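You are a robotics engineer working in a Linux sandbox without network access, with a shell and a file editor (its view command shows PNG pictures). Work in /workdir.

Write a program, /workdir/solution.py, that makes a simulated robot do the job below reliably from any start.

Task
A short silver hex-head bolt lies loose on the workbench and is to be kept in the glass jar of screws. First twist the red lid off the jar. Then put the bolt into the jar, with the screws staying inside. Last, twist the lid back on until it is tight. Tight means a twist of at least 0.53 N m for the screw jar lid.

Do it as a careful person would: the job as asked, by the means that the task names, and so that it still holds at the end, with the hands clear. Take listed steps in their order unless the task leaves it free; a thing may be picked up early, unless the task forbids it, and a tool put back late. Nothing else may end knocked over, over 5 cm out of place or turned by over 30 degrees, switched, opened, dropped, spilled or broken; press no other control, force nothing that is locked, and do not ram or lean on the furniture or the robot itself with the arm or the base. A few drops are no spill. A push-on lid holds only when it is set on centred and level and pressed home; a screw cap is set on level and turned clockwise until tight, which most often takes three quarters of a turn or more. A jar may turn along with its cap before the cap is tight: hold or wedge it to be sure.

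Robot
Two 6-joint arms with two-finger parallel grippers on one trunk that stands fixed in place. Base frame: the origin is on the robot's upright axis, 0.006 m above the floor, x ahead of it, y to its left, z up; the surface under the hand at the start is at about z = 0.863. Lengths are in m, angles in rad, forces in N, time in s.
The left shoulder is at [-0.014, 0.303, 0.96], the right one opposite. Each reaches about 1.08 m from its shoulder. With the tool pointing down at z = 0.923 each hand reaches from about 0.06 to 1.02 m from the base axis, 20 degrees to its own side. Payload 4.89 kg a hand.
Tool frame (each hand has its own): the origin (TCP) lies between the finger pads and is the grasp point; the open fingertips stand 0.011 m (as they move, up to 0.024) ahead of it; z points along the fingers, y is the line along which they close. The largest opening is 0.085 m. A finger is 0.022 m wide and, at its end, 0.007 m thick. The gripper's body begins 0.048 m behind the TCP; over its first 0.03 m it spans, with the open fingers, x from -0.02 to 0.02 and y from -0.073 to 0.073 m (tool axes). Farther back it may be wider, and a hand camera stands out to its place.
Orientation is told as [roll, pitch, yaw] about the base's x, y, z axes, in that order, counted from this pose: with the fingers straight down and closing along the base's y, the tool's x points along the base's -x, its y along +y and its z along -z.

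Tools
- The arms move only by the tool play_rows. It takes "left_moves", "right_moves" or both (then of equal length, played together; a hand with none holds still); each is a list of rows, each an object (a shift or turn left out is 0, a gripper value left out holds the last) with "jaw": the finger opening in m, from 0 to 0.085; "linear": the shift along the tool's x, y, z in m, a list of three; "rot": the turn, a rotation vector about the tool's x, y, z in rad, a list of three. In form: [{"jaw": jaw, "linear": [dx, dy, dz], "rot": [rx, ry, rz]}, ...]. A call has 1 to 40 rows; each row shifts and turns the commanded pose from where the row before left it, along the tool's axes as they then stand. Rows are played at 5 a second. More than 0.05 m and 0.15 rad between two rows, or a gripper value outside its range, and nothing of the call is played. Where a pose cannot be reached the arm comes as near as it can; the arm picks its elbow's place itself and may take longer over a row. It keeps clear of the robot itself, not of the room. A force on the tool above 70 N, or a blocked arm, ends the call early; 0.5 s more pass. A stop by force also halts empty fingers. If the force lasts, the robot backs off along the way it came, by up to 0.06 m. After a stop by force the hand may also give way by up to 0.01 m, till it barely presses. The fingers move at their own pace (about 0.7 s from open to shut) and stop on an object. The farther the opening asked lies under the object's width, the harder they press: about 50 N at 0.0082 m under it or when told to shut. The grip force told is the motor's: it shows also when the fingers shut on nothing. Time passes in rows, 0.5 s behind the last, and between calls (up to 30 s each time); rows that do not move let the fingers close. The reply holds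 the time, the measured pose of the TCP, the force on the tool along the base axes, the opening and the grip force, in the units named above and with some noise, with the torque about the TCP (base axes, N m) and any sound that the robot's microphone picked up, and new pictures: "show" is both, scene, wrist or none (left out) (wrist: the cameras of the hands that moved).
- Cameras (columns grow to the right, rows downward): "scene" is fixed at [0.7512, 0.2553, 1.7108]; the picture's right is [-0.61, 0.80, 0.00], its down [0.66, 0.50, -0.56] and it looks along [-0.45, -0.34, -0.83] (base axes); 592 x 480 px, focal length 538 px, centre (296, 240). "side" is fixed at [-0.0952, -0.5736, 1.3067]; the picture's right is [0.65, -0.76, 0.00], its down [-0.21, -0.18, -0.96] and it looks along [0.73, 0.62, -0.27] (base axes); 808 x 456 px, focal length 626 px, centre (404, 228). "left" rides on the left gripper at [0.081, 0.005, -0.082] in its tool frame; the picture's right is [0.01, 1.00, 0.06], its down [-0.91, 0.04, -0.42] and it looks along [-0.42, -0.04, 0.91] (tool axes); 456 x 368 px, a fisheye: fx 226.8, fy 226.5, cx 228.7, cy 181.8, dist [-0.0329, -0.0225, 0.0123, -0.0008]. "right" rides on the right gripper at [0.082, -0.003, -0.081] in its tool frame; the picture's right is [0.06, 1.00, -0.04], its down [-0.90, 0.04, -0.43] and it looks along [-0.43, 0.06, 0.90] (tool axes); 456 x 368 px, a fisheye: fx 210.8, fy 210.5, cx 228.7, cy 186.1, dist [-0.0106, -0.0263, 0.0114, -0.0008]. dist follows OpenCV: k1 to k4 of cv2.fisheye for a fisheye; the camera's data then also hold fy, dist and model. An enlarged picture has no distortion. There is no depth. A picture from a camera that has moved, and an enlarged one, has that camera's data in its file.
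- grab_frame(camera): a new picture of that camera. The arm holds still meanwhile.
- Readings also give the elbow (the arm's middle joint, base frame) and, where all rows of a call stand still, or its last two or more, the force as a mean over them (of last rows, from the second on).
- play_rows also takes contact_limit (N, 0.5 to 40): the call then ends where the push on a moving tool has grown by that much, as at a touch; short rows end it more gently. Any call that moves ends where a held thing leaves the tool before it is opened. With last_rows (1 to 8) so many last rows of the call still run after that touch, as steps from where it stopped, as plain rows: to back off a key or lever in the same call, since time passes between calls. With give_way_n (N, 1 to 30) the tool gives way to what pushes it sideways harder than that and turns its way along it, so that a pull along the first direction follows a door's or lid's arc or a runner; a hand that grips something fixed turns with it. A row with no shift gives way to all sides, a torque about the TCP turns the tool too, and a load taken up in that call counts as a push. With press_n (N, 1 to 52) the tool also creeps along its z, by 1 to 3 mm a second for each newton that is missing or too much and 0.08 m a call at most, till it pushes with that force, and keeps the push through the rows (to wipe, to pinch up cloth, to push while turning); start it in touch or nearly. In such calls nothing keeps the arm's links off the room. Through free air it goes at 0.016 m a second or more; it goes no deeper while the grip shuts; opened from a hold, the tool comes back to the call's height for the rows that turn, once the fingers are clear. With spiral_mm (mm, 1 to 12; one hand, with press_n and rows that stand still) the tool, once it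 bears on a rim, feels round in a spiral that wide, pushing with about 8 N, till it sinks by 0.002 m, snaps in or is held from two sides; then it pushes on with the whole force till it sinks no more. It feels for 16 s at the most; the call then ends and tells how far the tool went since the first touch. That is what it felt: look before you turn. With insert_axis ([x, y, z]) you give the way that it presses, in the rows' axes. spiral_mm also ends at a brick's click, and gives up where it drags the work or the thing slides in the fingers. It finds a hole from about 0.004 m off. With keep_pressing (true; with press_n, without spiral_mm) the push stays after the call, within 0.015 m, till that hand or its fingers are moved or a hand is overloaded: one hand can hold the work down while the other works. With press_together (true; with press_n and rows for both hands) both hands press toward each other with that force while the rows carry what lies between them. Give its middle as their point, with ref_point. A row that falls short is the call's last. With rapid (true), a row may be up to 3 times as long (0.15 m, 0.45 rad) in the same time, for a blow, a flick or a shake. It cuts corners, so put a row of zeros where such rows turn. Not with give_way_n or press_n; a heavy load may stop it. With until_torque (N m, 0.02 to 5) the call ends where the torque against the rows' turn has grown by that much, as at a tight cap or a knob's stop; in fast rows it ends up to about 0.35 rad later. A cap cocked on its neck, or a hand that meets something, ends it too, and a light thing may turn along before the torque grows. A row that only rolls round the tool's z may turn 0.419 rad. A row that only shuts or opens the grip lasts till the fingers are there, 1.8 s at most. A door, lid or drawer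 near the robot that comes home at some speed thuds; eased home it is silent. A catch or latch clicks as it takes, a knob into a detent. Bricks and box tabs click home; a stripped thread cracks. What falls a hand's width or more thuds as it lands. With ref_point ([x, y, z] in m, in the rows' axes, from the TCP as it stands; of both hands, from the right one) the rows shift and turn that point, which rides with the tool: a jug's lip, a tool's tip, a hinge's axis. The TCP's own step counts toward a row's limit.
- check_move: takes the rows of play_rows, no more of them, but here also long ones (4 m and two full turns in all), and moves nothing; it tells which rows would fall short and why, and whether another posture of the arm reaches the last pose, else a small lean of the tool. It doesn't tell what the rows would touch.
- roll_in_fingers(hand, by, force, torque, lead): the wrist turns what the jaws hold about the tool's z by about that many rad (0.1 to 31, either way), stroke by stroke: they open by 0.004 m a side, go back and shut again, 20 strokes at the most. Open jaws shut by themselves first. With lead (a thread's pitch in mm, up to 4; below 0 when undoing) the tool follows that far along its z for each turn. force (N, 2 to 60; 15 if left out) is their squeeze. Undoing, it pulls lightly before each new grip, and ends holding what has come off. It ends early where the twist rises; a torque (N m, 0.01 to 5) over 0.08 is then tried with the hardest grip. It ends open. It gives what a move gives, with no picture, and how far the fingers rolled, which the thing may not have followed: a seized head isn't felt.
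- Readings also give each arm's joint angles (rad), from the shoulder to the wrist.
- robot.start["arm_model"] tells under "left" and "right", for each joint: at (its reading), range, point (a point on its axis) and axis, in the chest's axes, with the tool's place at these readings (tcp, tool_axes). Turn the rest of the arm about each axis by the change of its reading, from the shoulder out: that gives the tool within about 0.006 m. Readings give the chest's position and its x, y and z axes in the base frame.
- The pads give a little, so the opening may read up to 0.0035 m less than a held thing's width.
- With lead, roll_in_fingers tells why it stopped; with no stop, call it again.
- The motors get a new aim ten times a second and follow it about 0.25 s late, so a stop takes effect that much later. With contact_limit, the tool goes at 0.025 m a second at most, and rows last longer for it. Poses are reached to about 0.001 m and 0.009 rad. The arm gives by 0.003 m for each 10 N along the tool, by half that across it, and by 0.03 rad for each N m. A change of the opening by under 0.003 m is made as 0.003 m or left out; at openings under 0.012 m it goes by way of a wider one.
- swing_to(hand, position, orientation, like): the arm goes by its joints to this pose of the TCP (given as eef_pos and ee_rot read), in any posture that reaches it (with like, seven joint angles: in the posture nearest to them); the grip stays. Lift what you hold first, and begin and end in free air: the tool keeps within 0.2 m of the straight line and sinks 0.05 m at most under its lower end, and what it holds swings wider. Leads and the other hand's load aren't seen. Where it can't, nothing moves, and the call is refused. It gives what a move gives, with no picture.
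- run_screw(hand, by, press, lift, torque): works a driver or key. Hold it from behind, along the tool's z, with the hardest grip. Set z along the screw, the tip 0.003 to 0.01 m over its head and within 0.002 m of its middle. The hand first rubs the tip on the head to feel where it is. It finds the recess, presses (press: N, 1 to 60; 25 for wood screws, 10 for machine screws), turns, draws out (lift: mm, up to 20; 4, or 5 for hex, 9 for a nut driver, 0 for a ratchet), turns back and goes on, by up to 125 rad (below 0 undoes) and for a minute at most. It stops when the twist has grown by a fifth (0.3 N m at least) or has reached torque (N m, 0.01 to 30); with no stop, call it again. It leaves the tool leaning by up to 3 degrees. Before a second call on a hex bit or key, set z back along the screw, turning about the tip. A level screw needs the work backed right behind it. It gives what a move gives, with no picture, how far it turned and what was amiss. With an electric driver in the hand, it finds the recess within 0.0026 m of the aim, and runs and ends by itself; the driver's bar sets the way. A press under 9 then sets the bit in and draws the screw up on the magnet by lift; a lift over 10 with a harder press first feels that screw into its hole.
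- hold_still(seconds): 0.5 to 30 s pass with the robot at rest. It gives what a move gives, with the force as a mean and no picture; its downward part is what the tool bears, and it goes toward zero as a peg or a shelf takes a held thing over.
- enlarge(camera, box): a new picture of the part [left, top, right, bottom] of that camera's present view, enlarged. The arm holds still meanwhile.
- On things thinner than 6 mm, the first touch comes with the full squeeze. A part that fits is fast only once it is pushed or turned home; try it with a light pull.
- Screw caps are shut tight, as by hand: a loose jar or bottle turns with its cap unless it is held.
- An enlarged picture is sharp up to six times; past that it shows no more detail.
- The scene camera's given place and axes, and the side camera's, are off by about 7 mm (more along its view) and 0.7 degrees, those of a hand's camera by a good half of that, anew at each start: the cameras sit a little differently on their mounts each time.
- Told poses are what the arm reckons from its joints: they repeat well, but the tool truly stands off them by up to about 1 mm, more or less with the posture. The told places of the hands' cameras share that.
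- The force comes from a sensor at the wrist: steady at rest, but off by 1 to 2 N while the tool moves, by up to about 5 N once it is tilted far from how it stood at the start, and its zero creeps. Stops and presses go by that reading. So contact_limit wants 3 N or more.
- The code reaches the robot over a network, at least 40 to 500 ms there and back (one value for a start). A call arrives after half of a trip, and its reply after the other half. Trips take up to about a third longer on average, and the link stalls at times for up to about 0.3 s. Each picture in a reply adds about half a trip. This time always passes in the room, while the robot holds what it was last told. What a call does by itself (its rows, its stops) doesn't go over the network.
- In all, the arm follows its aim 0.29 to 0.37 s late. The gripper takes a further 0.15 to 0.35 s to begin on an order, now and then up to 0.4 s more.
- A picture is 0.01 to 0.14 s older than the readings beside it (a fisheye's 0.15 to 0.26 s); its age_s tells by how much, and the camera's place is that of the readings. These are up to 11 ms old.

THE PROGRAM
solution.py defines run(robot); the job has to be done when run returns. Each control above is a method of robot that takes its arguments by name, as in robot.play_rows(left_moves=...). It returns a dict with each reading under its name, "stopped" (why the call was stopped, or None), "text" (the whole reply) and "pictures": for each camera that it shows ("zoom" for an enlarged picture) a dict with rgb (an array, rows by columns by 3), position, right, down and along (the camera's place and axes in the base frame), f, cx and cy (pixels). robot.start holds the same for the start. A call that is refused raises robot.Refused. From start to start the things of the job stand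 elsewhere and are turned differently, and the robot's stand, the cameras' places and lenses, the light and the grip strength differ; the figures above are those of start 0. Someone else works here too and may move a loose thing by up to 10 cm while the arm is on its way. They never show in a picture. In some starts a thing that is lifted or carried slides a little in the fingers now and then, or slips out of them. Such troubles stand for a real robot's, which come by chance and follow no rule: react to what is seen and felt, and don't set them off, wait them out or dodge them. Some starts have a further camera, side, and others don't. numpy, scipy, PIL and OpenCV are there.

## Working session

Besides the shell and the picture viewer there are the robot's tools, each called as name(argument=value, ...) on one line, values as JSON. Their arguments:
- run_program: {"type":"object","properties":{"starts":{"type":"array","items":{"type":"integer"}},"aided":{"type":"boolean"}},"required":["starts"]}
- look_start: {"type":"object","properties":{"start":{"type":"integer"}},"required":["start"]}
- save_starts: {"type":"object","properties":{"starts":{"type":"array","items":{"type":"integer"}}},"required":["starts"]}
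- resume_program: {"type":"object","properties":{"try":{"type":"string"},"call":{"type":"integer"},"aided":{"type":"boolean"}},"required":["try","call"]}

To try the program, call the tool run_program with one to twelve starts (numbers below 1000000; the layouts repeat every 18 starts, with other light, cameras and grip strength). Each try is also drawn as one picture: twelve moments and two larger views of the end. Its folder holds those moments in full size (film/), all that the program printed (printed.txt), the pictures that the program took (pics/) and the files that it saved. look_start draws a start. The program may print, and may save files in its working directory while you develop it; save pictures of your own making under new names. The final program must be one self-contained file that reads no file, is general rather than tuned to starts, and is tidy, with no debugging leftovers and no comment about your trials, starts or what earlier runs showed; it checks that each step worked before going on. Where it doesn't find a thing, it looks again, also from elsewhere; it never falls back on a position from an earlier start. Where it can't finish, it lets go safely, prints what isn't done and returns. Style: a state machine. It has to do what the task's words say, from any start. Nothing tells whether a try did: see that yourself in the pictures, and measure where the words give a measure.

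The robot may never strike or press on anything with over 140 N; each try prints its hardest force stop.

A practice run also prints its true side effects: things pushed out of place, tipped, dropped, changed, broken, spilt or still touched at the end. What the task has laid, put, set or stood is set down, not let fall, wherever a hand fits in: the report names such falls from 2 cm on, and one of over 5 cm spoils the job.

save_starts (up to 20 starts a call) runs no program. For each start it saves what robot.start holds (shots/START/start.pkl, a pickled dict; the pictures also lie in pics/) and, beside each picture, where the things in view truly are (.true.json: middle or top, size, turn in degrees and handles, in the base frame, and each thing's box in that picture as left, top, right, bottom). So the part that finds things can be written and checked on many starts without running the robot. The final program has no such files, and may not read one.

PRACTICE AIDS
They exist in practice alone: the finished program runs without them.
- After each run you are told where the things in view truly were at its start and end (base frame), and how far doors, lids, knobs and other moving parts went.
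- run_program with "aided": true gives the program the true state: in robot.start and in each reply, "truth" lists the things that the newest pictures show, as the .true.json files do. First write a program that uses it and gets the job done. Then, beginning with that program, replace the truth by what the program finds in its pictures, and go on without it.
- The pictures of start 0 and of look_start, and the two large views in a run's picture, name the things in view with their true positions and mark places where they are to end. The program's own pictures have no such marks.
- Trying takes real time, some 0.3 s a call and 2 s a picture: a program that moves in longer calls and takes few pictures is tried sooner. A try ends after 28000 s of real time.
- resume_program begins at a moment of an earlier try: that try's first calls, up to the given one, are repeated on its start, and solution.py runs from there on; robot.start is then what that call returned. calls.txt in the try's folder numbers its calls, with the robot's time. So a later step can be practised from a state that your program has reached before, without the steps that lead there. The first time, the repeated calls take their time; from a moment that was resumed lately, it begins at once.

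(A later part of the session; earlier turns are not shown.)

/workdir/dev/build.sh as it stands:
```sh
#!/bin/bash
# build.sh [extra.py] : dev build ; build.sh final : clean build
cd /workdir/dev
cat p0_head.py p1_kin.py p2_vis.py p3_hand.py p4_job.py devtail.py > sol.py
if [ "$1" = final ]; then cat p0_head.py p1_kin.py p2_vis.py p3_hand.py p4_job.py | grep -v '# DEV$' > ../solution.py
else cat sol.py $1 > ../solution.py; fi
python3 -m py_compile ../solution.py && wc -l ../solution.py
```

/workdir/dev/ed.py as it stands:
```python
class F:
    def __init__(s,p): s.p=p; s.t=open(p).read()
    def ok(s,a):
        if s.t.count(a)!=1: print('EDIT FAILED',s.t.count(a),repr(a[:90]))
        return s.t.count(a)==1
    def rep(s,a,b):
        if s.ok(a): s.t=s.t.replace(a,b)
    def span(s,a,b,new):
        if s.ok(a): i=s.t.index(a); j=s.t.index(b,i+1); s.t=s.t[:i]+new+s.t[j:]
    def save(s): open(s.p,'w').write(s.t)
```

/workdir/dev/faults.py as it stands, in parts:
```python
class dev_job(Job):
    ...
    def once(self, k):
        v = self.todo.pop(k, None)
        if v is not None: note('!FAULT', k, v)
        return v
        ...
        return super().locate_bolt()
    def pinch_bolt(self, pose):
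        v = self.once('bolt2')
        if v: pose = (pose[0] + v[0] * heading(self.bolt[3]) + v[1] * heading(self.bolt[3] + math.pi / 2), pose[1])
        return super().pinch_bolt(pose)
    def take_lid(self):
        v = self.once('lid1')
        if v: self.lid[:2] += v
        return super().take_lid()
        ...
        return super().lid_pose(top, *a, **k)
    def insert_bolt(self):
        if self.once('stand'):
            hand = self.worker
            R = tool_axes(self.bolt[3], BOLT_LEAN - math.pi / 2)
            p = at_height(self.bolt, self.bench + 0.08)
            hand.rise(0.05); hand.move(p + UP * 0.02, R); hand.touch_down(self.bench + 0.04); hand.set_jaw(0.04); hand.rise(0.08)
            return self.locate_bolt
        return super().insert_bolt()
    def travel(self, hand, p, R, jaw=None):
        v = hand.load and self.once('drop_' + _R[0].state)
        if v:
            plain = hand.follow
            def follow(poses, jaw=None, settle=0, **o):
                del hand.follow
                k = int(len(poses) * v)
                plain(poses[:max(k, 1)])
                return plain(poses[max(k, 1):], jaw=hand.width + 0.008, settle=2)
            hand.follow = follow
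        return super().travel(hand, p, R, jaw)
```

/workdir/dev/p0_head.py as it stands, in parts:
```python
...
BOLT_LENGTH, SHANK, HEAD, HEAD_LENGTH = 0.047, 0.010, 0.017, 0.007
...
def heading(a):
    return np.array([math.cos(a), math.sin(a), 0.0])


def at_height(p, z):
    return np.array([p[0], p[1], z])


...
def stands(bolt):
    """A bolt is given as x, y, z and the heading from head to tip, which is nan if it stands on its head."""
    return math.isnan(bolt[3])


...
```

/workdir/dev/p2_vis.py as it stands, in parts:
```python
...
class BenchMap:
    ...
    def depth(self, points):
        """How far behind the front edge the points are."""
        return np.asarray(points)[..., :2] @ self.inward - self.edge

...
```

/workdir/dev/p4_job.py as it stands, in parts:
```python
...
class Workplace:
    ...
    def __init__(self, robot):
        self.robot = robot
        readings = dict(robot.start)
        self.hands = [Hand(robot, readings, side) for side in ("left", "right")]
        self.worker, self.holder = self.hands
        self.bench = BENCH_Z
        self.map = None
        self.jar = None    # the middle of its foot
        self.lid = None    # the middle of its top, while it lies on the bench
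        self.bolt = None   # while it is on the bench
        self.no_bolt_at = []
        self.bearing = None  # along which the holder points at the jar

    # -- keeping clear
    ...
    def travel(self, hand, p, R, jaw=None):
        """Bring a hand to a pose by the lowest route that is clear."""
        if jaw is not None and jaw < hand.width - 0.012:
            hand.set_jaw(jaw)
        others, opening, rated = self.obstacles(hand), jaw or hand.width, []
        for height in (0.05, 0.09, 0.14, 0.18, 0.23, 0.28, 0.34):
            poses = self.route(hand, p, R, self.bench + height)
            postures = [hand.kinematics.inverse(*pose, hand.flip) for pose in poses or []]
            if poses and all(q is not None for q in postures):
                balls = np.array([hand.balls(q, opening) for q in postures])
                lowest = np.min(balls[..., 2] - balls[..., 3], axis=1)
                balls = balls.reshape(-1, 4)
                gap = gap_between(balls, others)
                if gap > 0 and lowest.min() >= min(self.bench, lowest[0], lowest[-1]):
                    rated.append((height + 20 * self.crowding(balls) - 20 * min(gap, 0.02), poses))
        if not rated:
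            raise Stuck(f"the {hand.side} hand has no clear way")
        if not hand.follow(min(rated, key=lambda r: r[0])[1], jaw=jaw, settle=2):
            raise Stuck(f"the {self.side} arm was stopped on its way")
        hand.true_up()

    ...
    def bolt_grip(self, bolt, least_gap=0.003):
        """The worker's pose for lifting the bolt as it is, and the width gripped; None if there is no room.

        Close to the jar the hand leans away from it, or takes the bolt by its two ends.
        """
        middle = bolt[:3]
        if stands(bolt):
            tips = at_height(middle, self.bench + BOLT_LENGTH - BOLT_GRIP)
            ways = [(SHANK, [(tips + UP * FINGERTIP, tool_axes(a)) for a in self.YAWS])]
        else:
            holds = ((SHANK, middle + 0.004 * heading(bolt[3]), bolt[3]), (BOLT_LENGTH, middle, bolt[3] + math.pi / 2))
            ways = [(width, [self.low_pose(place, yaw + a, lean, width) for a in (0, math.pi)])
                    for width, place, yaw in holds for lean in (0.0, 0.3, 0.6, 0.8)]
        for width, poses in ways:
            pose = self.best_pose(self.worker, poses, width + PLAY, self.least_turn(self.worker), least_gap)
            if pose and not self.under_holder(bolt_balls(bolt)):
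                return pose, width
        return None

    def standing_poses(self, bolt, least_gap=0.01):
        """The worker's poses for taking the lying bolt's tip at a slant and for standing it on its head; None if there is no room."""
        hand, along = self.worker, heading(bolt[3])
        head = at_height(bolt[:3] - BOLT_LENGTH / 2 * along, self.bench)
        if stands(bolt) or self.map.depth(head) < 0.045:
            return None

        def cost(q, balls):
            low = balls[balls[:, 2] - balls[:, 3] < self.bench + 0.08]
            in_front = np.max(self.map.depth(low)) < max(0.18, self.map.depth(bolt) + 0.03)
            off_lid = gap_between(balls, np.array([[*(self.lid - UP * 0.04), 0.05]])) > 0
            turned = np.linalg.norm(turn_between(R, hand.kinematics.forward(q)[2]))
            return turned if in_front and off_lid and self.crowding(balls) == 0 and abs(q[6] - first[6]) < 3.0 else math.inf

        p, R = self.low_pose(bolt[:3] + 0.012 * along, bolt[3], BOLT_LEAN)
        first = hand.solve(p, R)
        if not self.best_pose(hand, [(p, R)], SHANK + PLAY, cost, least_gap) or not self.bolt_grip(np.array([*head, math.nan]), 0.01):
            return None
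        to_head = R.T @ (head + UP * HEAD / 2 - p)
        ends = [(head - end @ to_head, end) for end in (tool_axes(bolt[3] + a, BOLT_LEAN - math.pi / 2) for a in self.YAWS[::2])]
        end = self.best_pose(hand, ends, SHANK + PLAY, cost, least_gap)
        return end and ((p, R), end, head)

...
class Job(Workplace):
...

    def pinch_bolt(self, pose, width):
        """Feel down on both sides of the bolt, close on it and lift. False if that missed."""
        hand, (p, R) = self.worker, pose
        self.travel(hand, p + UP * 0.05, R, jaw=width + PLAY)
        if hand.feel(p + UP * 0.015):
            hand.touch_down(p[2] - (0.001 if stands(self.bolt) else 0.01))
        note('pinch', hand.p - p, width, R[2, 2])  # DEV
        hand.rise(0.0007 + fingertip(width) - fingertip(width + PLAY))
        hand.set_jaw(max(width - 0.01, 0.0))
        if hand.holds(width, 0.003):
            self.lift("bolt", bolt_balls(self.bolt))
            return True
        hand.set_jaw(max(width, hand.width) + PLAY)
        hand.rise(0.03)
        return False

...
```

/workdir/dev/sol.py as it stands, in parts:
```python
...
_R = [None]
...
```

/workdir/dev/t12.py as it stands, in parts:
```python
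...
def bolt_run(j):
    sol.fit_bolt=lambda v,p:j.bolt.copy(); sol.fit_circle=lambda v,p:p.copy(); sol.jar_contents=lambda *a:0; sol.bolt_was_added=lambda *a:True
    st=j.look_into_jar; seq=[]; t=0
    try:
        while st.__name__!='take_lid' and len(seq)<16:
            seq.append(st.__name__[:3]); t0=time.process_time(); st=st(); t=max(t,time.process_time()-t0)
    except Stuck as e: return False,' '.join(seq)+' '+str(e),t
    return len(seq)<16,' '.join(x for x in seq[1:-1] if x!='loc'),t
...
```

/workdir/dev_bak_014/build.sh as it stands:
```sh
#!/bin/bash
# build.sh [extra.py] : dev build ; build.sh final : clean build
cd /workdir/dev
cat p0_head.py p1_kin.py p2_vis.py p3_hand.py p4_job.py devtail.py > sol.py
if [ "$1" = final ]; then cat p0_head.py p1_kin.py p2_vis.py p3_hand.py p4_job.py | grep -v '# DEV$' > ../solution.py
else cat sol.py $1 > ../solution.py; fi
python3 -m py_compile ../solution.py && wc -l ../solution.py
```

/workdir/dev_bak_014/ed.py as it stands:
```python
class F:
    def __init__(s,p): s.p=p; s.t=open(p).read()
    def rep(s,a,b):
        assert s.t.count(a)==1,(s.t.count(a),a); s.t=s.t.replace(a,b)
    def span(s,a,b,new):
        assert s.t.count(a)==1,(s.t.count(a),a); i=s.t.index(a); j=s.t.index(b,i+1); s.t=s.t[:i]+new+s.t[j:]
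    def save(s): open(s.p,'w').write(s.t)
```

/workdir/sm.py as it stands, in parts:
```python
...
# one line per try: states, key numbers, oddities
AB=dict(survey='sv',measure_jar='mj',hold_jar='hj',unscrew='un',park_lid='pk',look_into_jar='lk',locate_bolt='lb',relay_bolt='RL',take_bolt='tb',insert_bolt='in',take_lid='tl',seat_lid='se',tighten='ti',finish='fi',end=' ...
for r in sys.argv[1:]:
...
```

```bash
cd /workdir/dev && cat > edit.py <<'EOF'
from ed import F
f=F('p4_job.py')
f.rep('the {self.side} arm was stopped','the {hand.side} arm was stopped')
f.rep('''        hand, along = self.worker, heading(bolt[3])
        head = at_height(bolt[:3] - BOLT_LENGTH / 2 * along, self.bench)
        if stands(bolt) or self.map.depth(head) < 0.045:
            return None
''','''        if stands(bolt):
            return None
        hand, along = self.worker, heading(bolt[3])
        head = at_height(bolt[:3] - BOLT_LENGTH / 2 * along, self.bench)
        if self.map.depth(head) < 0.045:
            return None
''')
f.rep('''        self.jar = None    # the middle of its foot
        self.lid = None    # the middle of its top, while it lies on the bench
        self.bolt = None   # while it is on the bench
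        self.no_bolt_at = []
        self.bearing = None  # along which the holder points at the jar
''','''        self.jar = None       # the middle of its foot
        self.lid = None       # the middle of its top, while it lies on the bench
        self.bolt = None      # while it is on the bench
        self.no_bolt_at = []  # places where a close look didn't show it
        self.bearing = None   # along which the holder points at the jar
''')
f.save()
f=F('t12.py')
f.rep("except Stuck as e: return False,' '.join(seq)+' '+str(e),t","except Stuck as e: return False,' '.join(seq)+' '+str(e)+str([x.name for x in traceback.extract_tb(e.__traceback__)][1:])+str(j.worker.load)+str(j.holder_at_jar),t")
f.save()
EOF
python3 edit.py; ./build.sh; time python3 t12.py 5
```

```text
1490 ../solution.py
true: [(0, 'relstains'), (1, 'stains'), (2, 'stains'), (3, 'relstains'), (4, 'stains'), (5, 'relstains'), (6, 'relstains'), (7, 'relstains'), (8, 'relstains'), (9, 'relstains'), (10, 'stains'), (11, 'relstains'), (12, 'relstains'), (13, 'stains'), (14, 'relstains'), (15, 'relstains'), (16, 'stains'), (17, 'relstains')]
true 18 / 18 cpu 0.5 {'rel sta ins': 12, 'sta ins': 6}
near 81 / 90 cpu 1.2 {'loo ins loo hol': 9, 'loo rel sta ins loo hol': 23, 'rel sta ins': 34, 'ins': 13, 'loo sta ins loo hol': 2}
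    loo loc loo loc the bolt lies where the fingers can't get at it['locate_bolt', 'make_room']NoneFalse [(1, (-0.048, 0.005)), (1, (0.057, -0.066)), (9, (-0.043, 0.023)), (12, (0.045, -0.019)), (15, (0.017, 0.058))]
    loo loc rel the left hand has no clear way['relay_bolt', 'set_down', 'travel']boltTrue [(16, (-0.052, -0.115))]
    loo loc the left hand has no clear way['locate_bolt', 'make_room', 'rest_holder', 'rest_worker', 'travel']NoneTrue [(9, (-0.071, -0.1)), (9, (-0.013, -0.069))]
    loo loc ins the left hand has no clear way['insert_bolt', 'travel']boltTrue [(13, (0.013, -0.085))]
moved 90 / 90 cpu 1.0 {'rel sta ins': 36, 'ins': 22, 'sta ins': 30, 'loo rel sta ins loo hol': 2}
lid 90 / 90 cpu 0 {'loo tak tak par loo hol loo tak': 8, 'loo tak': 82}
real	2m21.867s
user	4m20.419s
sys	0m0.415s
```

```bash
cd /workdir/dev && cat > edit.py <<'EOF'
from ed import F
f=F('faults.py')
f.span('    def pinch_bolt(self, pose):','    def take_lid','''    def pinch_bolt(self, pose, width):
        v = self.once('miss_' + _R[0].state)
        if v: pose = (pose[0] + pose[1] @ [v[0], v[1], 0] * [1, 1, 0], pose[1])
        return super().pinch_bolt(pose, width)
''')
f.span('    def insert_bolt(self):','    def travel','')
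f.save()
f=F('../sm.py')
f.rep("take_bolt='tb'","stand_bolt='st'")
f.save()
EOF
python3 edit.py; ./build.sh
```

```text
1490 ../solution.py
```

run_program(starts=[22,30,36,37,39,41,45,46,49,50,52,53], aided=true)

```text
start 22: the program ran to its end; ended at 315 s after 155 calls; force stops 0; side effects: none; picture: runs/018_start22/film.png
truly, at the start (base frame, m): screw jar middle [0.486, -0.072, 0.916], turned -137.0 degrees; short hex bolt middle [0.624, 0.118, 0.875], turned 141.0 degrees; screw jar lid middle [0.486, -0.072, 0.961], turned -137.0 degrees; steel nail middle [0.69, 0.307, 0.93], slid to 0.0 (shut 0.0, open 0.021); cordless screwdriver bit middle [0.729, -0.411, 1.032], turned to -0.0 degrees (shut 0.0, open 360.0); pine block middle [0.651, -0.237, 0.887], turned -7.0 degrees; cork sanding block middle [0.608, -0.336, 0.883], turned 8.0 degrees; oak block middle [0.655, -0.147, 0.887], turned 0.0 degrees
truly, at the end (base frame, m): screw jar middle [0.486, -0.072, 0.916], turned -137.0 degrees; short hex bolt middle [0.641, 0.105, 0.89], turned -144.0 degrees; screw jar lid middle [0.521, 0.064, 0.875], turned -176.0 degrees; oak block middle [0.655, -0.147, 0.887], turned 0.0 degrees; beech block middle [0.658, -0.057, 0.887], turned 2.0 degrees; pine block middle [0.651, -0.237, 0.887], turned -7.0 degrees; cork sanding block middle [0.608, -0.336, 0.883], turned 8.0 degrees; joiner mallet middle [0.806, 0.029, 0.895], turned 173.0 degrees; steel nail middle [0.69, 0.307, 0.93], slid to 0.0 (shut 0.0, open 0.021); copper nail middle [0.692, 0.377, 0.93], slid to 0.0 (shut 0.0, open 0.021); cordless screwdriver bit middle [0.729, -0.411, 1.032], turned to -0.0 degrees (shut 0.0, open 360.0)
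truly, parts that move: steel nail slides from 0 (shut) to 21 (open) mm: 0 at the start, 0 to 0 on the way, 0 at the end; cordless screwdriver bit turns from 0 (shut) to 360 (open) degrees: -0 at the start, -0 to -0 on the way, -0 at the end; joiner bench bit drawer slides from 0 (shut) to 336 (open) mm: 0 at the start, 0 to 0 on the way, 0 at the end; copper nail slides from 0 (shut) to 21 (open) mm: 0 at the start, 0 to 0 on the way, 0 at the end; joiner bench marking drawer slides from 0 (shut) to 336 (open) mm: 0 at the start, 0 to 0 on the way, 0 at the end
Stopped because the step 'locate bolt' keeps failing. Not done: putting the bolt in, tightening the lid.

start 30: the program ran to its end; ended at 638 s after 293 calls; force stops 0; side effects: none; picture: runs/018_start30/film.png
truly, at the start (base frame, m): screw jar middle [0.484, -0.305, 0.911], turned 177.0 degrees; short hex bolt middle [0.592, 0.239, 0.87], turned -109.0 degrees; screw jar lid middle [0.484, -0.305, 0.956], turned 177.0 degrees
truly, at the end (base frame, m): screw jar middle [0.484, -0.306, 0.911], turned 176.0 degrees; short hex bolt middle [0.491, -0.095, 0.869], turned -109.0 degrees; screw jar lid middle [0.505, -0.146, 0.87], turned -84.0 degrees; cork sanding block middle [0.675, -0.431, 0.878], turned 6.0 degrees; pine block middle [0.723, -0.334, 0.882], turned -10.0 degrees; oak block middle [0.729, -0.244, 0.882], turned -3.0 degrees; beech block middle [0.736, -0.155, 0.882], turned 0.0 degrees
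truly, parts that move: cordless screwdriver bit turns from 0 (shut) to 360 (open) degrees: -0 at the start, -0 to -0 on the way, -0 at the end; joiner bench fixings drawer slides from 0 (shut) to 336 (open) mm: 0 at the start, 0 to 0 on the way, 0 at the end; joiner bench bit drawer slides from 0 (shut) to 336 (open) mm: 0 at the start, 0 to 0 on the way, 0 at the end; joiner bench marking drawer slides from 0 (shut) to 336 (open) mm: 0 at the start, 0 to 0 on the way, 0 at the end; walnut peg slides from 0 (shut) to 21 (open) mm: 0 at the start, 0 to 0 on the way, 0 at the end; steel nail slides from 0 (shut) to 21 (open) mm: 0 at the start, 0 to 0 on the way, 0 at the end; copper nail slides from 0 (shut) to 21 (open) mm: 0 at the start, 0 to 0 on the way, 0 at the end
Stopped because the step 'locate bolt' keeps failing. Not done: putting the bolt in, tightening the lid.

start 36: the program ran to its end; ended at 362 s after 175 calls; force stops 0; side effects: none; picture: runs/018_start36/film.png
truly, at the start (base frame, m): screw jar middle [0.507, -0.188, 0.912], turned -164.0 degrees; short hex bolt middle [0.499, 0.186, 0.871], turned 39.0 degrees; screw jar lid middle [0.507, -0.188, 0.957], turned -164.0 degrees; cordless screwdriver bit middle [0.73, -0.43, 1.028], turned to -0.0 degrees (shut 0.0, open 360.0); pine block middle [0.646, -0.259, 0.883], turned -6.0 degrees; cork sanding block middle [0.606, -0.359, 0.879], turned 10.0 degrees; oak block middle [0.657, -0.169, 0.883], turned 2.0 degrees; beech block middle [0.646, -0.079, 0.883], turned 4.0 degrees
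truly, at the end (base frame, m): screw jar middle [0.506, -0.19, 0.912], turned -168.0 degrees; short hex bolt middle [0.511, -0.202, 0.906], turned -34.0 degrees; screw jar lid middle [0.506, -0.19, 0.957], turned -128.0 degrees; oak block middle [0.657, -0.169, 0.883], turned 2.0 degrees; pine block middle [0.646, -0.259, 0.883], turned -6.0 degrees; beech block middle [0.646, -0.079, 0.883], turned 4.0 degrees; cork sanding block middle [0.606, -0.359, 0.879], turned 10.0 degrees; cordless screwdriver bit middle [0.73, -0.43, 1.028], turned to -0.0 degrees (shut 0.0, open 360.0); copper nail middle [0.666, 0.356, 0.926], slid to 0.0 (shut 0.0, open 0.021); joiner mallet middle [0.791, 0.012, 0.891], turned 175.0 degrees; nailing block middle [0.666, 0.321, 0.888], turned 90.0 degrees
truly, parts that move: cordless screwdriver bit turns from 0 (shut) to 360 (open) degrees: -0 at the start, -0 to -0 on the way, -0 at the end; cordless screwdriver trigger slides from 0 (shut) to 8 (open) mm: -0 at the start, -0 to -0 on the way, -0 at the end; joiner bench bit drawer slides from 0 (shut) to 336 (open) mm: 0 at the start, 0 to 0 on the way, 0 at the end; steel nail slides from 0 (shut) to 21 (open) mm: 0 at the start, 0 to 0 on the way, 0 at the end; copper nail slides from 0 (shut) to 21 (open) mm: 0 at the start, 0 to 0 on the way, 0 at the end; joiner bench fixings drawer slides from 0 (shut) to 336 (open) mm: 0 at the start, 0 to 0 on the way, 0 at the end; walnut peg slides from 0 (shut) to 21 (open) mm: 0 at the start, 0 to 0 on the way, 0 at the end
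Done: the bolt is in the jar and the lid is tight.

start 37: the program ran to its end; ended at 294 s after 155 calls; force stops 0; side effects: none; picture: runs/018_start37/film.png
truly, at the start (base frame, m): screw jar middle [0.42, -0.247, 0.925], turned 34.0 degrees; short hex bolt middle [0.459, 0.03, 0.884], turned 51.0 degrees; screw jar lid middle [0.42, -0.247, 0.97], turned 34.0 degrees; cordless screwdriver bit middle [0.663, -0.482, 1.041], turned to -0.0 degrees (shut 0.0, open 360.0); cork sanding block middle [0.546, -0.4, 0.892], turned 5.0 degrees; pine block middle [0.595, -0.304, 0.896], turned -11.0 degrees
truly, at the end (base frame, m): screw jar middle [0.42, -0.248, 0.925], turned 35.0 degrees; short hex bolt middle [0.443, 0.007, 0.899], turned -128.0 degrees; screw jar lid middle [0.457, -0.144, 0.884], turned 104.0 degrees; pine block middle [0.595, -0.304, 0.896], turned -11.0 degrees; oak block middle [0.603, -0.215, 0.896], turned -3.0 degrees; cork sanding block middle [0.546, -0.4, 0.892], turned 5.0 degrees; beech block middle [0.611, -0.125, 0.896], turned -1.0 degrees; cordless screwdriver bit middle [0.663, -0.482, 1.041], turned to -0.0 degrees (shut 0.0, open 360.0); copper nail middle [0.669, 0.307, 0.939], slid to 0.0 (shut 0.0, open 0.021); steel nail middle [0.663, 0.237, 0.939], slid to 0.0 (shut 0.0, open 0.021); nailing block middle [0.666, 0.272, 0.901], turned 85.0 degrees
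truly, parts that move: cordless screwdriver bit turns from 0 (shut) to 360 (open) degrees: -0 at the start, -0 to -0 on the way, -0 at the end; copper nail slides from 0 (shut) to 21 (open) mm: 0 at the start, 0 to 0 on the way, 0 at the end; steel nail slides from 0 (shut) to 21 (open) mm: 0 at the start, 0 to 0 on the way, 0 at the end; joiner bench bit drawer slides from 0 (shut) to 336 (open) mm: 0 at the start, 0 to 0 on the way, 0 at the end; joiner bench fixings drawer slides from 0 (shut) to 336 (open) mm: 0 at the start, 0 to 0 on the way, 0 at the end; cordless screwdriver trigger slides from 0 (shut) to 8 (open) mm: -0 at the start, -0 to -0 on the way, -0 at the end; joiner bench marking drawer slides from 0 (shut) to 336 (open) mm: 0 at the start, 0 to 0 on the way, 0 at the end
Stopped because the step 'locate bolt' keeps failing. Not done: putting the bolt in, tightening the lid.

start 39: the program ran to its end; ended at 373 s after 163 calls; force stops 0; side effects: none; picture: runs/018_start39/film.png
truly, at the start (base frame, m): screw jar middle [0.487, -0.042, 0.916], turned -4.0 degrees; short hex bolt middle [0.543, 0.345, 0.876], turned 102.0 degrees; screw jar lid middle [0.487, -0.042, 0.961], turned -4.0 degrees; steel nail middle [0.735, 0.346, 0.93], slid to 0.0 (shut 0.0, open 0.021); nailing block middle [0.733, 0.381, 0.892], turned 93.0 degrees; oak block middle [0.738, -0.109, 0.887], turned 4.0 degrees; pine block middle [0.742, -0.199, 0.887], turned -3.0 degrees; beech block middle [0.733, -0.02, 0.887], turned 7.0 degrees
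truly, at the end (base frame, m): screw jar middle [0.483, -0.045, 0.916], turned -5.0 degrees; short hex bolt middle [0.486, -0.032, 0.91], turned 101.0 degrees; screw jar lid middle [0.483, -0.045, 0.961], turned 34.0 degrees; beech block middle [0.733, -0.02, 0.887], turned 7.0 degrees; oak block middle [0.738, -0.109, 0.887], turned 4.0 degrees; pine block middle [0.742, -0.199, 0.887], turned -3.0 degrees; cork sanding block middle [0.707, -0.301, 0.883], turned 13.0 degrees
truly, parts that move: steel nail slides from 0 (shut) to 21 (open) mm: 0 at the start, 0 to 0 on the way, 0 at the end; cordless screwdriver bit turns from 0 (shut) to 360 (open) degrees: -0 at the start, -0 to -0 on the way, -0 at the end; joiner bench bit drawer slides from 0 (shut) to 336 (open) mm: 0 at the start, 0 to 0 on the way, 0 at the end; joiner bench marking drawer slides from 0 (shut) to 336 (open) mm: 0 at the start, 0 to 0 on the way, 0 at the end; beech marking gauge stem slides from -40 (shut) to 40 (open) mm: 0 at the start, 0 to 0 on the way, 0 at the end; copper nail slides from 0 (shut) to 21 (open) mm: 0 at the start, 0 to 0 on the way, 0 at the end; zinc hinge screw head turns from 0 (shut) to 2880 (open) degrees: 0 at the start, 0 to 0 on the way, 0 at the end; zinc hinge screw slides from 0 (shut) to 16 (open) mm: 0 at the start, 0 to 0 on the way, 0 at the end
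Done: the bolt is in the jar and the lid is tight.

start 41: the program ran to its end; ended at 332 s after 154 calls; force stops 0; side effects: none; picture: runs/018_start41/film.png
truly, at the start (base frame, m): screw jar middle [0.529, 0.017, 0.917], turned -99.0 degrees; short hex bolt middle [0.534, 0.183, 0.876], turned -110.0 degrees; screw jar lid middle [0.529, 0.017, 0.962], turned -99.0 degrees
truly, at the end (base frame, m): screw jar middle [0.529, 0.017, 0.917], turned -98.0 degrees; short hex bolt middle [0.565, 0.13, 0.891], turned 147.0 degrees; screw jar lid middle [0.553, -0.113, 0.876], turned -138.0 degrees; beech block middle [0.801, -0.159, 0.888], turned 3.0 degrees
truly, parts that move: steel nail slides from 0 (shut) to 21 (open) mm: 0 at the start, 0 to 0 on the way, 0 at the end; joiner bench bit drawer slides from 0 (shut) to 336 (open) mm: 0 at the start, 0 to 0 on the way, 0 at the end; copper nail slides from 0 (shut) to 21 (open) mm: 0 at the start, 0 to 0 on the way, 0 at the end; joiner bench marking drawer slides from 0 (shut) to 336 (open) mm: 0 at the start, 0 to 0 on the way, 0 at the end; walnut peg slides from 0 (shut) to 21 (open) mm: 0 at the start, 0 to 0 on the way, 0 at the end; zinc hinge screw head turns from 0 (shut) to 2880 (open) degrees: 0 at the start, 0 to 0 on the way, 0 at the end; zinc hinge screw slides from 0 (shut) to 16 (open) mm: 0 at the start, 0 to 0 on the way, 0 at the end
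Stopped because the step 'locate bolt' keeps failing. Not done: putting the bolt in, tightening the lid.

start 45: the program ran to its end; ended at 354 s after 169 calls; force stops 0; side effects: none; picture: runs/018_start45/film.png
truly, at the start (base frame, m): screw jar middle [0.595, -0.142, 0.91], turned 152.0 degrees; short hex bolt middle [0.415, 0.299, 0.869], turned 176.0 degrees; screw jar lid middle [0.595, -0.142, 0.955], turned 152.0 degrees; steel nail middle [0.694, 0.382, 0.924], slid to 0.0 (shut 0.0, open 0.021); nailing block middle [0.69, 0.417, 0.886], turned 96.0 degrees; joiner mallet middle [0.847, 0.123, 0.889], turned -179.0 degrees; beech block middle [0.713, 0.017, 0.881], turned 10.0 degrees
truly, at the end (base frame, m): screw jar middle [0.595, -0.143, 0.91], turned 150.0 degrees; short hex bolt middle [0.578, -0.146, 0.905], turned 178.0 degrees; screw jar lid middle [0.595, -0.143, 0.955], turned 180.0 degrees; oak block middle [0.711, -0.07, 0.881], turned 9.0 degrees; pine block middle [0.732, -0.162, 0.881], turned 1.0 degrees; cork sanding block middle [0.703, -0.265, 0.877], turned 16.0 degrees; beech block middle [0.713, 0.017, 0.881], turned 10.0 degrees; cordless screwdriver bit middle [0.833, -0.323, 1.026], turned to -0.0 degrees (shut 0.0, open 360.0); steel nail middle [0.694, 0.382, 0.924], slid to 0.0 (shut 0.0, open 0.021); joiner mallet middle [0.847, 0.123, 0.889], turned -179.0 degrees; copper nail middle [0.686, 0.452, 0.924], slid to 0.0 (shut 0.0, open 0.021)
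truly, parts that move: steel nail slides from 0 (shut) to 21 (open) mm: 0 at the start, 0 to 0 on the way, 0 at the end; cordless screwdriver bit turns from 0 (shut) to 360 (open) degrees: -0 at the start, -0 to -0 on the way, -0 at the end; cordless screwdriver trigger slides from 0 (shut) to 8 (open) mm: -0 at the start, -0 to -0 on the way, -0 at the end; joiner bench bit drawer slides from 0 (shut) to 336 (open) mm: 0 at the start, 0 to 0 on the way, 0 at the end; copper nail slides from 0 (shut) to 21 (open) mm: 0 at the start, 0 to 0 on the way, 0 at the end; walnut peg slides from 0 (shut) to 21 (open) mm: 0 at the start, 0 to 0 on the way, 0 at the end; brass hinge screw head turns from 0 (shut) to 2880 (open) degrees: 0 at the start, 0 to 0 on the way, 0 at the end; brass hinge screw slides from 0 (shut) to 16 (open) mm: 0 at the start, 0 to 0 on the way, 0 at the end
Done: the bolt is in the jar and the lid is tight.

start 46: the program ran to its end; ended at 316 s after 151 calls; force stops 0; side effects: none; picture: runs/018_start46/film.png
truly, at the start (base frame, m): screw jar middle [0.456, -0.045, 0.926], turned 46.0 degrees; short hex bolt middle [0.597, 0.288, 0.885], turned 163.0 degrees; screw jar lid middle [0.456, -0.045, 0.971], turned 46.0 degrees; steel nail middle [0.785, 0.333, 0.94], slid to 0.0 (shut 0.0, open 0.021)
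truly, at the end (base frame, m): screw jar middle [0.456, -0.045, 0.926], turned 46.0 degrees; short hex bolt middle [0.62, 0.285, 0.9], turned -139.0 degrees; screw jar lid middle [0.489, -0.176, 0.885], turned -4.0 degrees; oak block middle [0.738, -0.12, 0.897], turned -2.0 degrees; pine block middle [0.733, -0.21, 0.897], turned -9.0 degrees; cork sanding block middle [0.687, -0.307, 0.893], turned 7.0 degrees
truly, parts that move: steel nail slides from 0 (shut) to 21 (open) mm: 0 at the start, 0 to 0 on the way, 0 at the end; cordless screwdriver bit turns from 0 (shut) to 360 (open) degrees: -0 at the start, -0 to -0 on the way, -0 at the end; joiner bench bit drawer slides from 0 (shut) to 336 (open) mm: 0 at the start, 0 to 0 on the way, 0 at the end; joiner bench marking drawer slides from 0 (shut) to 336 (open) mm: 0 at the start, 0 to 0 on the way, 0 at the end; walnut peg slides from 0 (shut) to 21 (open) mm: 0 at the start, 0 to 0 on the way, 0 at the end; copper nail slides from 0 (shut) to 21 (open) mm: 0 at the start, 0 to 0 on the way, 0 at the end; zinc hinge screw head turns from 0 (shut) to 2880 (open) degrees: 0 at the start, 0 to 0 on the way, 0 at the end; zinc hinge screw slides from 0 (shut) to 16 (open) mm: 0 at the start, 0 to 0 on the way, 0 at the end
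Stopped because the step 'locate bolt' keeps failing. Not done: putting the bolt in, tightening the lid.

start 49: the program ran to its end; ended at 336 s after 161 calls; force stops 0; side effects: none; picture: runs/018_start49/film.png
truly, at the start (base frame, m): screw jar middle [0.619, -0.341, 0.918], turned 129.0 degrees; short hex bolt middle [0.534, 0.265, 0.877], turned -81.0 degrees; screw jar lid middle [0.619, -0.341, 0.963], turned 129.0 degrees
truly, at the end (base frame, m): screw jar middle [0.619, -0.341, 0.918], turned 124.0 degrees; short hex bolt middle [0.604, -0.338, 0.912], turned 180.0 degrees; screw jar lid middle [0.619, -0.341, 0.963], turned 174.0 degrees; cork sanding block middle [0.76, -0.442, 0.885], turned 10.0 degrees; pine block middle [0.8, -0.342, 0.889], turned -6.0 degrees; oak block middle [0.8, -0.252, 0.889], turned 1.0 degrees; cordless screwdriver bit middle [0.883, -0.513, 1.034], turned to -0.0 degrees (shut 0.0, open 360.0); beech block middle [0.8, -0.162, 0.889], turned 4.0 degrees
truly, parts that move: cordless screwdriver bit turns from 0 (shut) to 360 (open) degrees: -0 at the start, -0 to -0 on the way, -0 at the end; joiner bench fixings drawer slides from 0 (shut) to 336 (open) mm: 0 at the start, 0 to 0 on the way, 0 at the end; joiner bench bit drawer slides from 0 (shut) to 336 (open) mm: 0 at the start, 0 to 0 on the way, 0 at the end; walnut peg slides from 0 (shut) to 21 (open) mm: 0 at the start, 0 to 0 on the way, 0 at the end; steel nail slides from 0 (shut) to 21 (open) mm: 0 at the start, 0 to 0 on the way, 0 at the end; copper nail slides from 0 (shut) to 21 (open) mm: 0 at the start, 0 to 0 on the way, 0 at the end; brass hinge screw head turns from 0 (shut) to 2880 (open) degrees: 0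 at the start, 0 to 0 on the way, 0 at the end
Done: the bolt is in the jar and the lid is tight.

start 50: the program ran to its end; ended at 299 s after 135 calls; force stops 0; side effects: none; picture: runs/018_start50/film.png
truly, at the start (base frame, m): screw jar middle [0.51, 0.02, 0.927], turned 69.0 degrees; short hex bolt middle [0.487, 0.269, 0.886], turned -173.0 degrees; screw jar lid middle [0.51, 0.02, 0.972], turned 69.0 degrees; steel nail middle [0.787, 0.298, 0.94], slid to 0.0 (shut 0.0, open 0.021); copper nail middle [0.783, 0.368, 0.94], slid to 0.0 (shut 0.0, open 0.021); nailing block middle [0.785, 0.333, 0.903], turned 93.0 degrees
truly, at the end (base frame, m): screw jar middle [0.51, 0.019, 0.927], turned 67.0 degrees; short hex bolt middle [0.516, 0.033, 0.917], turned 51.0 degrees; screw jar lid middle [0.51, 0.019, 0.972], turned 117.0 degrees; beech block middle [0.79, -0.068, 0.898], turned 7.0 degrees; oak block middle [0.795, -0.158, 0.898], turned 5.0 degrees
truly, parts that move: steel nail slides from 0 (shut) to 21 (open) mm: 0 at the start, 0 to 0 on the way, 0 at the end; copper nail slides from 0 (shut) to 21 (open) mm: 0 at the start, 0 to 0 on the way, 0 at the end; joiner bench bit drawer slides from 0 (shut) to 336 (open) mm: 0 at the start, 0 to 0 on the way, 0 at the end; joiner bench marking drawer slides from 0 (shut) to 336 (open) mm: 0 at the start, 0 to 0 on the way, 0 at the end; zinc hinge screw head turns from 0 (shut) to 2880 (open) degrees: 0 at the start, 0 to 0 on the way, 0 at the end; zinc hinge screw slides from 0 (shut) to 16 (open) mm: 0 at the start, 0 to 0 on the way, 0 at the end
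Done: the bolt is in the jar and the lid is tight.

start 52: the program ran to its end; ended at 311 s after 155 calls; force stops 0; side effects: none; picture: runs/018_start52/film.png
truly, at the start (base frame, m): screw jar middle [0.56, -0.172, 0.923], turned -73.0 degrees; short hex bolt middle [0.562, 0.063, 0.882], turned 147.0 degrees; screw jar lid middle [0.56, -0.172, 0.968], turned -73.0 degrees; cordless screwdriver bit middle [0.757, -0.52, 1.039], turned to -0.0 degrees (shut 0.0, open 360.0); cork sanding block middle [0.641, -0.437, 0.89], turned 4.0 degrees; pine block middle [0.69, -0.341, 0.894], turned -11.0 degrees; oak block middle [0.699, -0.252, 0.894], turned -4.0 degrees
truly, at the end (base frame, m): screw jar middle [0.56, -0.172, 0.923], turned -73.0 degrees; short hex bolt middle [0.581, 0.051, 0.897], turned -134.0 degrees; screw jar lid middle [0.536, -0.047, 0.882], turned 48.0 degrees; beech block middle [0.689, -0.151, 0.894], turned -17.0 degrees; oak block middle [0.699, -0.252, 0.894], turned -4.0 degrees; pine block middle [0.69, -0.341, 0.894], turned -11.0 degrees; cork sanding block middle [0.641, -0.437, 0.89], turned 4.0 degrees; joiner mallet middle [0.861, -0.086, 0.902], turned 169.0 degrees; cordless screwdriver bit middle [0.757, -0.52, 1.039], turned to -0.0 degrees (shut 0.0, open 360.0)
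truly, parts that move: cordless screwdriver bit turns from 0 (shut) to 360 (open) degrees: -0 at the start, -0 to -0 on the way, -0 at the end; steel nail slides from 0 (shut) to 21 (open) mm: 0 at the start, 0 to 0 on the way, 0 at the end; joiner bench bit drawer slides from 0 (shut) to 336 (open) mm: 0 at the start, 0 to 0 on the way, 0 at the end; copper nail slides from 0 (shut) to 21 (open) mm: 0 at the start, 0 to 0 on the way, 0 at the end; joiner bench marking drawer slides from 0 (shut) to 336 (open) mm: 0 at the start, 0 to 0 on the way, 0 at the end; walnut peg slides from 0 (shut) to 21 (open) mm: 0 at the start, 0 to 0 on the way, 0 at the end
Stopped because the step 'locate bolt' keeps failing. Not done: putting the bolt in, tightening the lid.

start 53: the program ran to its end; ended at 353 s after 173 calls; force stops 0; side effects: none; picture: runs/018_start53/film.png
truly, at the start (base frame, m): screw jar middle [0.501, -0.148, 0.925], turned 141.0 degrees; short hex bolt middle [0.631, 0.212, 0.884], turned 176.0 degrees; screw jar lid middle [0.501, -0.148, 0.97], turned 141.0 degrees
truly, at the end (base frame, m): screw jar middle [0.501, -0.149, 0.925], turned 140.0 degrees; short hex bolt middle [0.485, -0.153, 0.92], turned -161.0 degrees; screw jar lid middle [0.501, -0.149, 0.97], turned -171.0 degrees; oak block middle [0.654, -0.161, 0.896], turned 2.0 degrees; beech block middle [0.655, -0.072, 0.896], turned 2.0 degrees; pine block middle [0.677, -0.253, 0.896], turned -9.0 degrees; cork sanding block middle [0.631, -0.35, 0.892], turned 6.0 degrees; cordless screwdriver bit middle [0.75, -0.429, 1.041], turned to -0.0 degrees (shut 0.0, open 360.0); joiner mallet middle [0.779, 0.018, 0.991], turned -9.0 degrees
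truly, parts that move: cordless screwdriver bit turns from 0 (shut) to 360 (open) degrees: -0 at the start, -0 to -0 on the way, -0 at the end; joiner bench bit drawer slides from 0 (shut) to 336 (open) mm: 0 at the start, 0 to 0 on the way, 0 at the end; joiner bench fixings drawer slides from 0 (shut) to 336 (open) mm: 0 at the start, 0 to 0 on the way, 0 at the end; steel nail slides from 0 (shut) to 21 (open) mm: 0 at the start, 0 to 0 on the way, 0 at the end; joiner bench marking drawer slides from 0 (shut) to 336 (open) mm: 0 at the start, 0 to 0 on the way, 0 at the end; walnut peg slides from 0 (shut) to 21 (open) mm: 0 at the start, 0 to 0 on the way, 0 at the end; copper nail slides from 0 (shut) to 21 (open) mm: 0 at the start, 0 to 0 on the way, 0 at the end
Done: the bolt is in the jar and the lid is tight.
```

```bash
cd /workdir && python3 sm.py 18; ./lg 18 37 | cut -c1-200 | sed -n 18,80p
```

```text
22 sv mj hj un pk lk lb st lb in lb in lb in lb in lb in lb in lb in lb  tw [] seat [] slid [] add [] !TROUBLE Traceback (most recent call last): t 315.2 Stopped because the step 'locate bolt' keeps failing. Not done: puttin
30 sv mj hj un pk lk lb RL lb st RECOVER lk lb in RECOVER lk lb lb RL lb st RECOVER lk lb st RECOVER lk lb st lb in RECOVER lk lb st lb st lb st lb st lb st lb st lb st lb st lb  tw [] seat [] slid [] add ['0.07', '0.11', '0.07', '0.09', '0.09'] jarMOVED0.05@30 lidMOVED0.05@30 boltMOVED0.06@65 boltMOVED0.02@121 jarMOVED0.05@285 !EXTRA #78 {}  16 (left hand): the held thing left the tool !EXTRA #97 {'heard': 'thud'}  17 (left hand): the held thing left the tool !EXTRA #136 {}  6 (left hand): the held thing left the tool !EXTRA #155 {}  7 (left hand): the held thing left the tool !EXTRA #189 {}  5 (left hand): the held thing left the tool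 !TROUBLE Traceback (most recent call last): t 637.9 Stopped because the step 'locate bolt' keeps failing. Not done: puttin
36 sv mj hj un pk lk lb RL lb lb RL lb st lb in lk tl se ti fi  tw ['1.15 12 4.80'] seat [4.0] slid [] add ['0.78'] boltMOVED0.08@59 !lag [-0.0015 -0.0021  0.0031] t 362.3 OK
37 sv mj hj un pk lk lb st lb in lb in lb in lb in lb in lb in lb in lb  tw [] seat [] slid [] add [] !TROUBLE Traceback (most recent call last): t 294.4 Stopped because the step 'locate bolt' keeps failing. Not done: puttin
39 sv mj hj un pk lk lb RL lb lb RL lb st lb in lk tl se ti fi  tw ['1.11 6 4.76'] seat [4.0] slid [] add ['0.99'] boltMOVED0.09@59 t 373.3 OK
41 sv mj hj un pk lk lb RL lb lb RL lb st lb in lb in lb in lb in lb  tw [] seat [] slid [] add [] boltMOVED0.09@57 boltMOVED0.05@82 !TROUBLE Traceback (most recent call last): t 332.4 Stopped because the step 'locate bolt' keeps failing. Not done: puttin
45 sv mj hj un pk lk lb RL lb lb RL lb st lb in lk tl se ti fi  tw ['1.14 7 4.80'] seat [3.7] slid [] add ['0.86'] boltMOVED0.09@59 boltMOVED0.07@83 t 353.7 OK
46 sv mj hj un pk lk lb st lb in lb in lb in lb in lb in lb in lb in lb  tw [] seat [] slid [] add [] !TROUBLE Traceback (most recent call last): t 315.6 Stopped because the step 'locate bolt' keeps failing. Not done: puttin
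49 sv mj hj un pk lk lb st lb in lk tl se ti fi  tw ['1.15 15 4.86'] seat [11.6, 11.6, 3.3] slid [] add ['0.91'] jarMOVED0.17@30 lidMOVED0.17@30 jarMOVED0.17@152 boltMOVED0.17@152 lidMOVED0.17@152 jarMOVED0.01@153 boltMOVED0.02@153 lidMOVED0.01@153 !EXTRA #116 {'the left tool went since the first touch': [0.0008, -0.0007, -0.0082]}  3 (left hand): it sank a !lag [-0.001  -0.0032  0.0023] !lag [-0.014  -0.0031 -0.0001] t 335.8 OK
50 sv mj hj un pk lk lb st lb in lk tl se ti fi  tw ['1.16 7 4.78'] seat [4.4] slid [] add ['0.98'] t 298.9 OK
52 sv mj hj un pk lk lb st lb in lb in lb in lb in lb in lb in lb in lb  tw [] seat [] slid [] add [] !TROUBLE Traceback (most recent call last): t 310.9 Stopped because the step 'locate bolt' keeps failing. Not done: puttin
53 sv mj hj un pk lk lb RL lb st RECOVER lk lb st RECOVER lk lb in lk tl se ti fi  tw ['1.15 7 4.78'] seat [3.7] slid [] add ['0.06', '0.06', '1.14'] !EXTRA #79 {}  3 (left hand): the held thing left the tool !EXTRA #99 {}  19 (left hand): the held thing left the tool t 353.1 OK
STATE park_lid #46 t=97.9 bolt[.459,.03,.884]y51t0 lid[.42,-.249,.999]y-1t0
STATE look_into_jar #51 t=115.6 bolt[.459,.03,.884]y51t0 lid[.457,-.144,.884]y104t0
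measured fit_circle [ .4192 -.2481 .9609]
STATE locate_bolt #54 t=121.5 bolt[.459,.03,.884]y51t0 lid[.457,-.144,.884]y104t0
boltfit .8331 .0000 .6404 .0224
measured fit_bolt [.4585 .0286 .8809 .8869]
STATE stand_bolt #57 t=124.8 bolt[.459,.03,.884]y51t0 lid[.457,-.144,.884]y104t0
pinch [. . .0001] .0100 -.6600
STATE locate_bolt #68 t=153.0 bolt[.443,.009,.899]y-129t94 lid[.457,-.144,.884]y104t0
boltfit .4482 .7162 .9206 .0215
measured fit_bolt [.4435 .0095 .8809 nan]
STATE insert_bolt #72 t=157.5 bolt[.443,.009,.899]y-129t94 lid[.457,-.144,.884]y104t0
pinch [ . . -.001] .0100 -1.0000
STATE locate_bolt #80 t=173.7 bolt[.443,.009,.899]y-129t94 lid[.457,-.144,.884]y104t0
boltfit .4469 .7761 .9231 .0214
measured fit_bolt [.4431 .0099 .8809 nan]
STATE insert_bolt #83 t=175.5 bolt[.443,.009,.899]y-129t94 lid[.457,-.144,.884]y104t0
pinch [ . . -.001] .0100 -1.0000
STATE locate_bolt #90 t=189.7 bolt[.443,.009,.899]y-129t94 lid[.457,-.144,.884]y104t0
boltfit .4459 .6110 .9207 .0214
measured fit_bolt [.4433 .01 .8809 nan]
STATE insert_bolt #94 t=192.9 bolt[.443,.009,.899]y-129t94 lid[.457,-.144,.884]y104t0
pinch [ . . -.001] .0100 -1.0000
STATE locate_bolt #102 t=208.6 bolt[.443,.009,.899]y-129t94 lid[.457,-.144,.884]y104t0
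boltfit .4438 .7441 .9225 .0214
measured fit_bolt [.4432 .0098 .8809 nan]
STATE insert_bolt #106 t=211.8 bolt[.443,.009,.899]y-129t94 lid[.457,-.144,.884]y104t0
pinch [ . . -.001] .0100 -1.0000
STATE locate_bolt #114 t=227.6 bolt[.443,.009,.899]y-128t94 lid[.457,-.144,.884]y104t0
boltfit .4478 .7390 .9214 .0216
measured fit_bolt [.4433 .0091 .8809 nan]
STATE insert_bolt #117 t=229.5 bolt[.443,.009,.899]y-128t94 lid[.457,-.144,.884]y104t0
pinch [ . . -.001] .0100 -1.0000
STATE locate_bolt #124 t=244.0 bolt[.443,.008,.899]y-128t94 lid[.457,-.144,.884]y104t0
boltfit .4471 .7936 .9236 .0221
measured fit_bolt [.4433 .0086 .8809 nan]
STATE insert_bolt #128 t=247.2 bolt[.443,.008,.899]y-128t94 lid[.457,-.144,.884]y104t0
pinch [ . . -.001] .0100 -1.0000
STATE locate_bolt #136 t=263.1 bolt[.443,.008,.899]y-128t94 lid[.457,-.144,.884]y104t0
boltfit .4501 .6757 .9222 .0223
measured fit_bolt [.4434 .0082 .8809 nan]
STATE insert_bolt #139 t=265.0 bolt[.443,.008,.899]y-128t94 lid[.457,-.144,.884]y104t0
pinch [ . . -.001] .0100 -1.0000
STATE locate_bolt #146 t=279.2 bolt[.443,.007,.899]y-128t94 lid[.457,-.144,.884]y104t0
!TROUBLE Traceback (most recent call last):
 File "solution.py",line 1029,in run
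 raise Stuck(f"the step '{state.__name__.replace('_',' ')}' keeps failing")
<run_path>.Stuck: the step 'locate bolt' keeps failing

letgo None
STATE end #155 t=294.4 bolt[.443,.007,.899]y-128t94 lid[.457,-.144,.884]y104t0
cpu 10.6380
```

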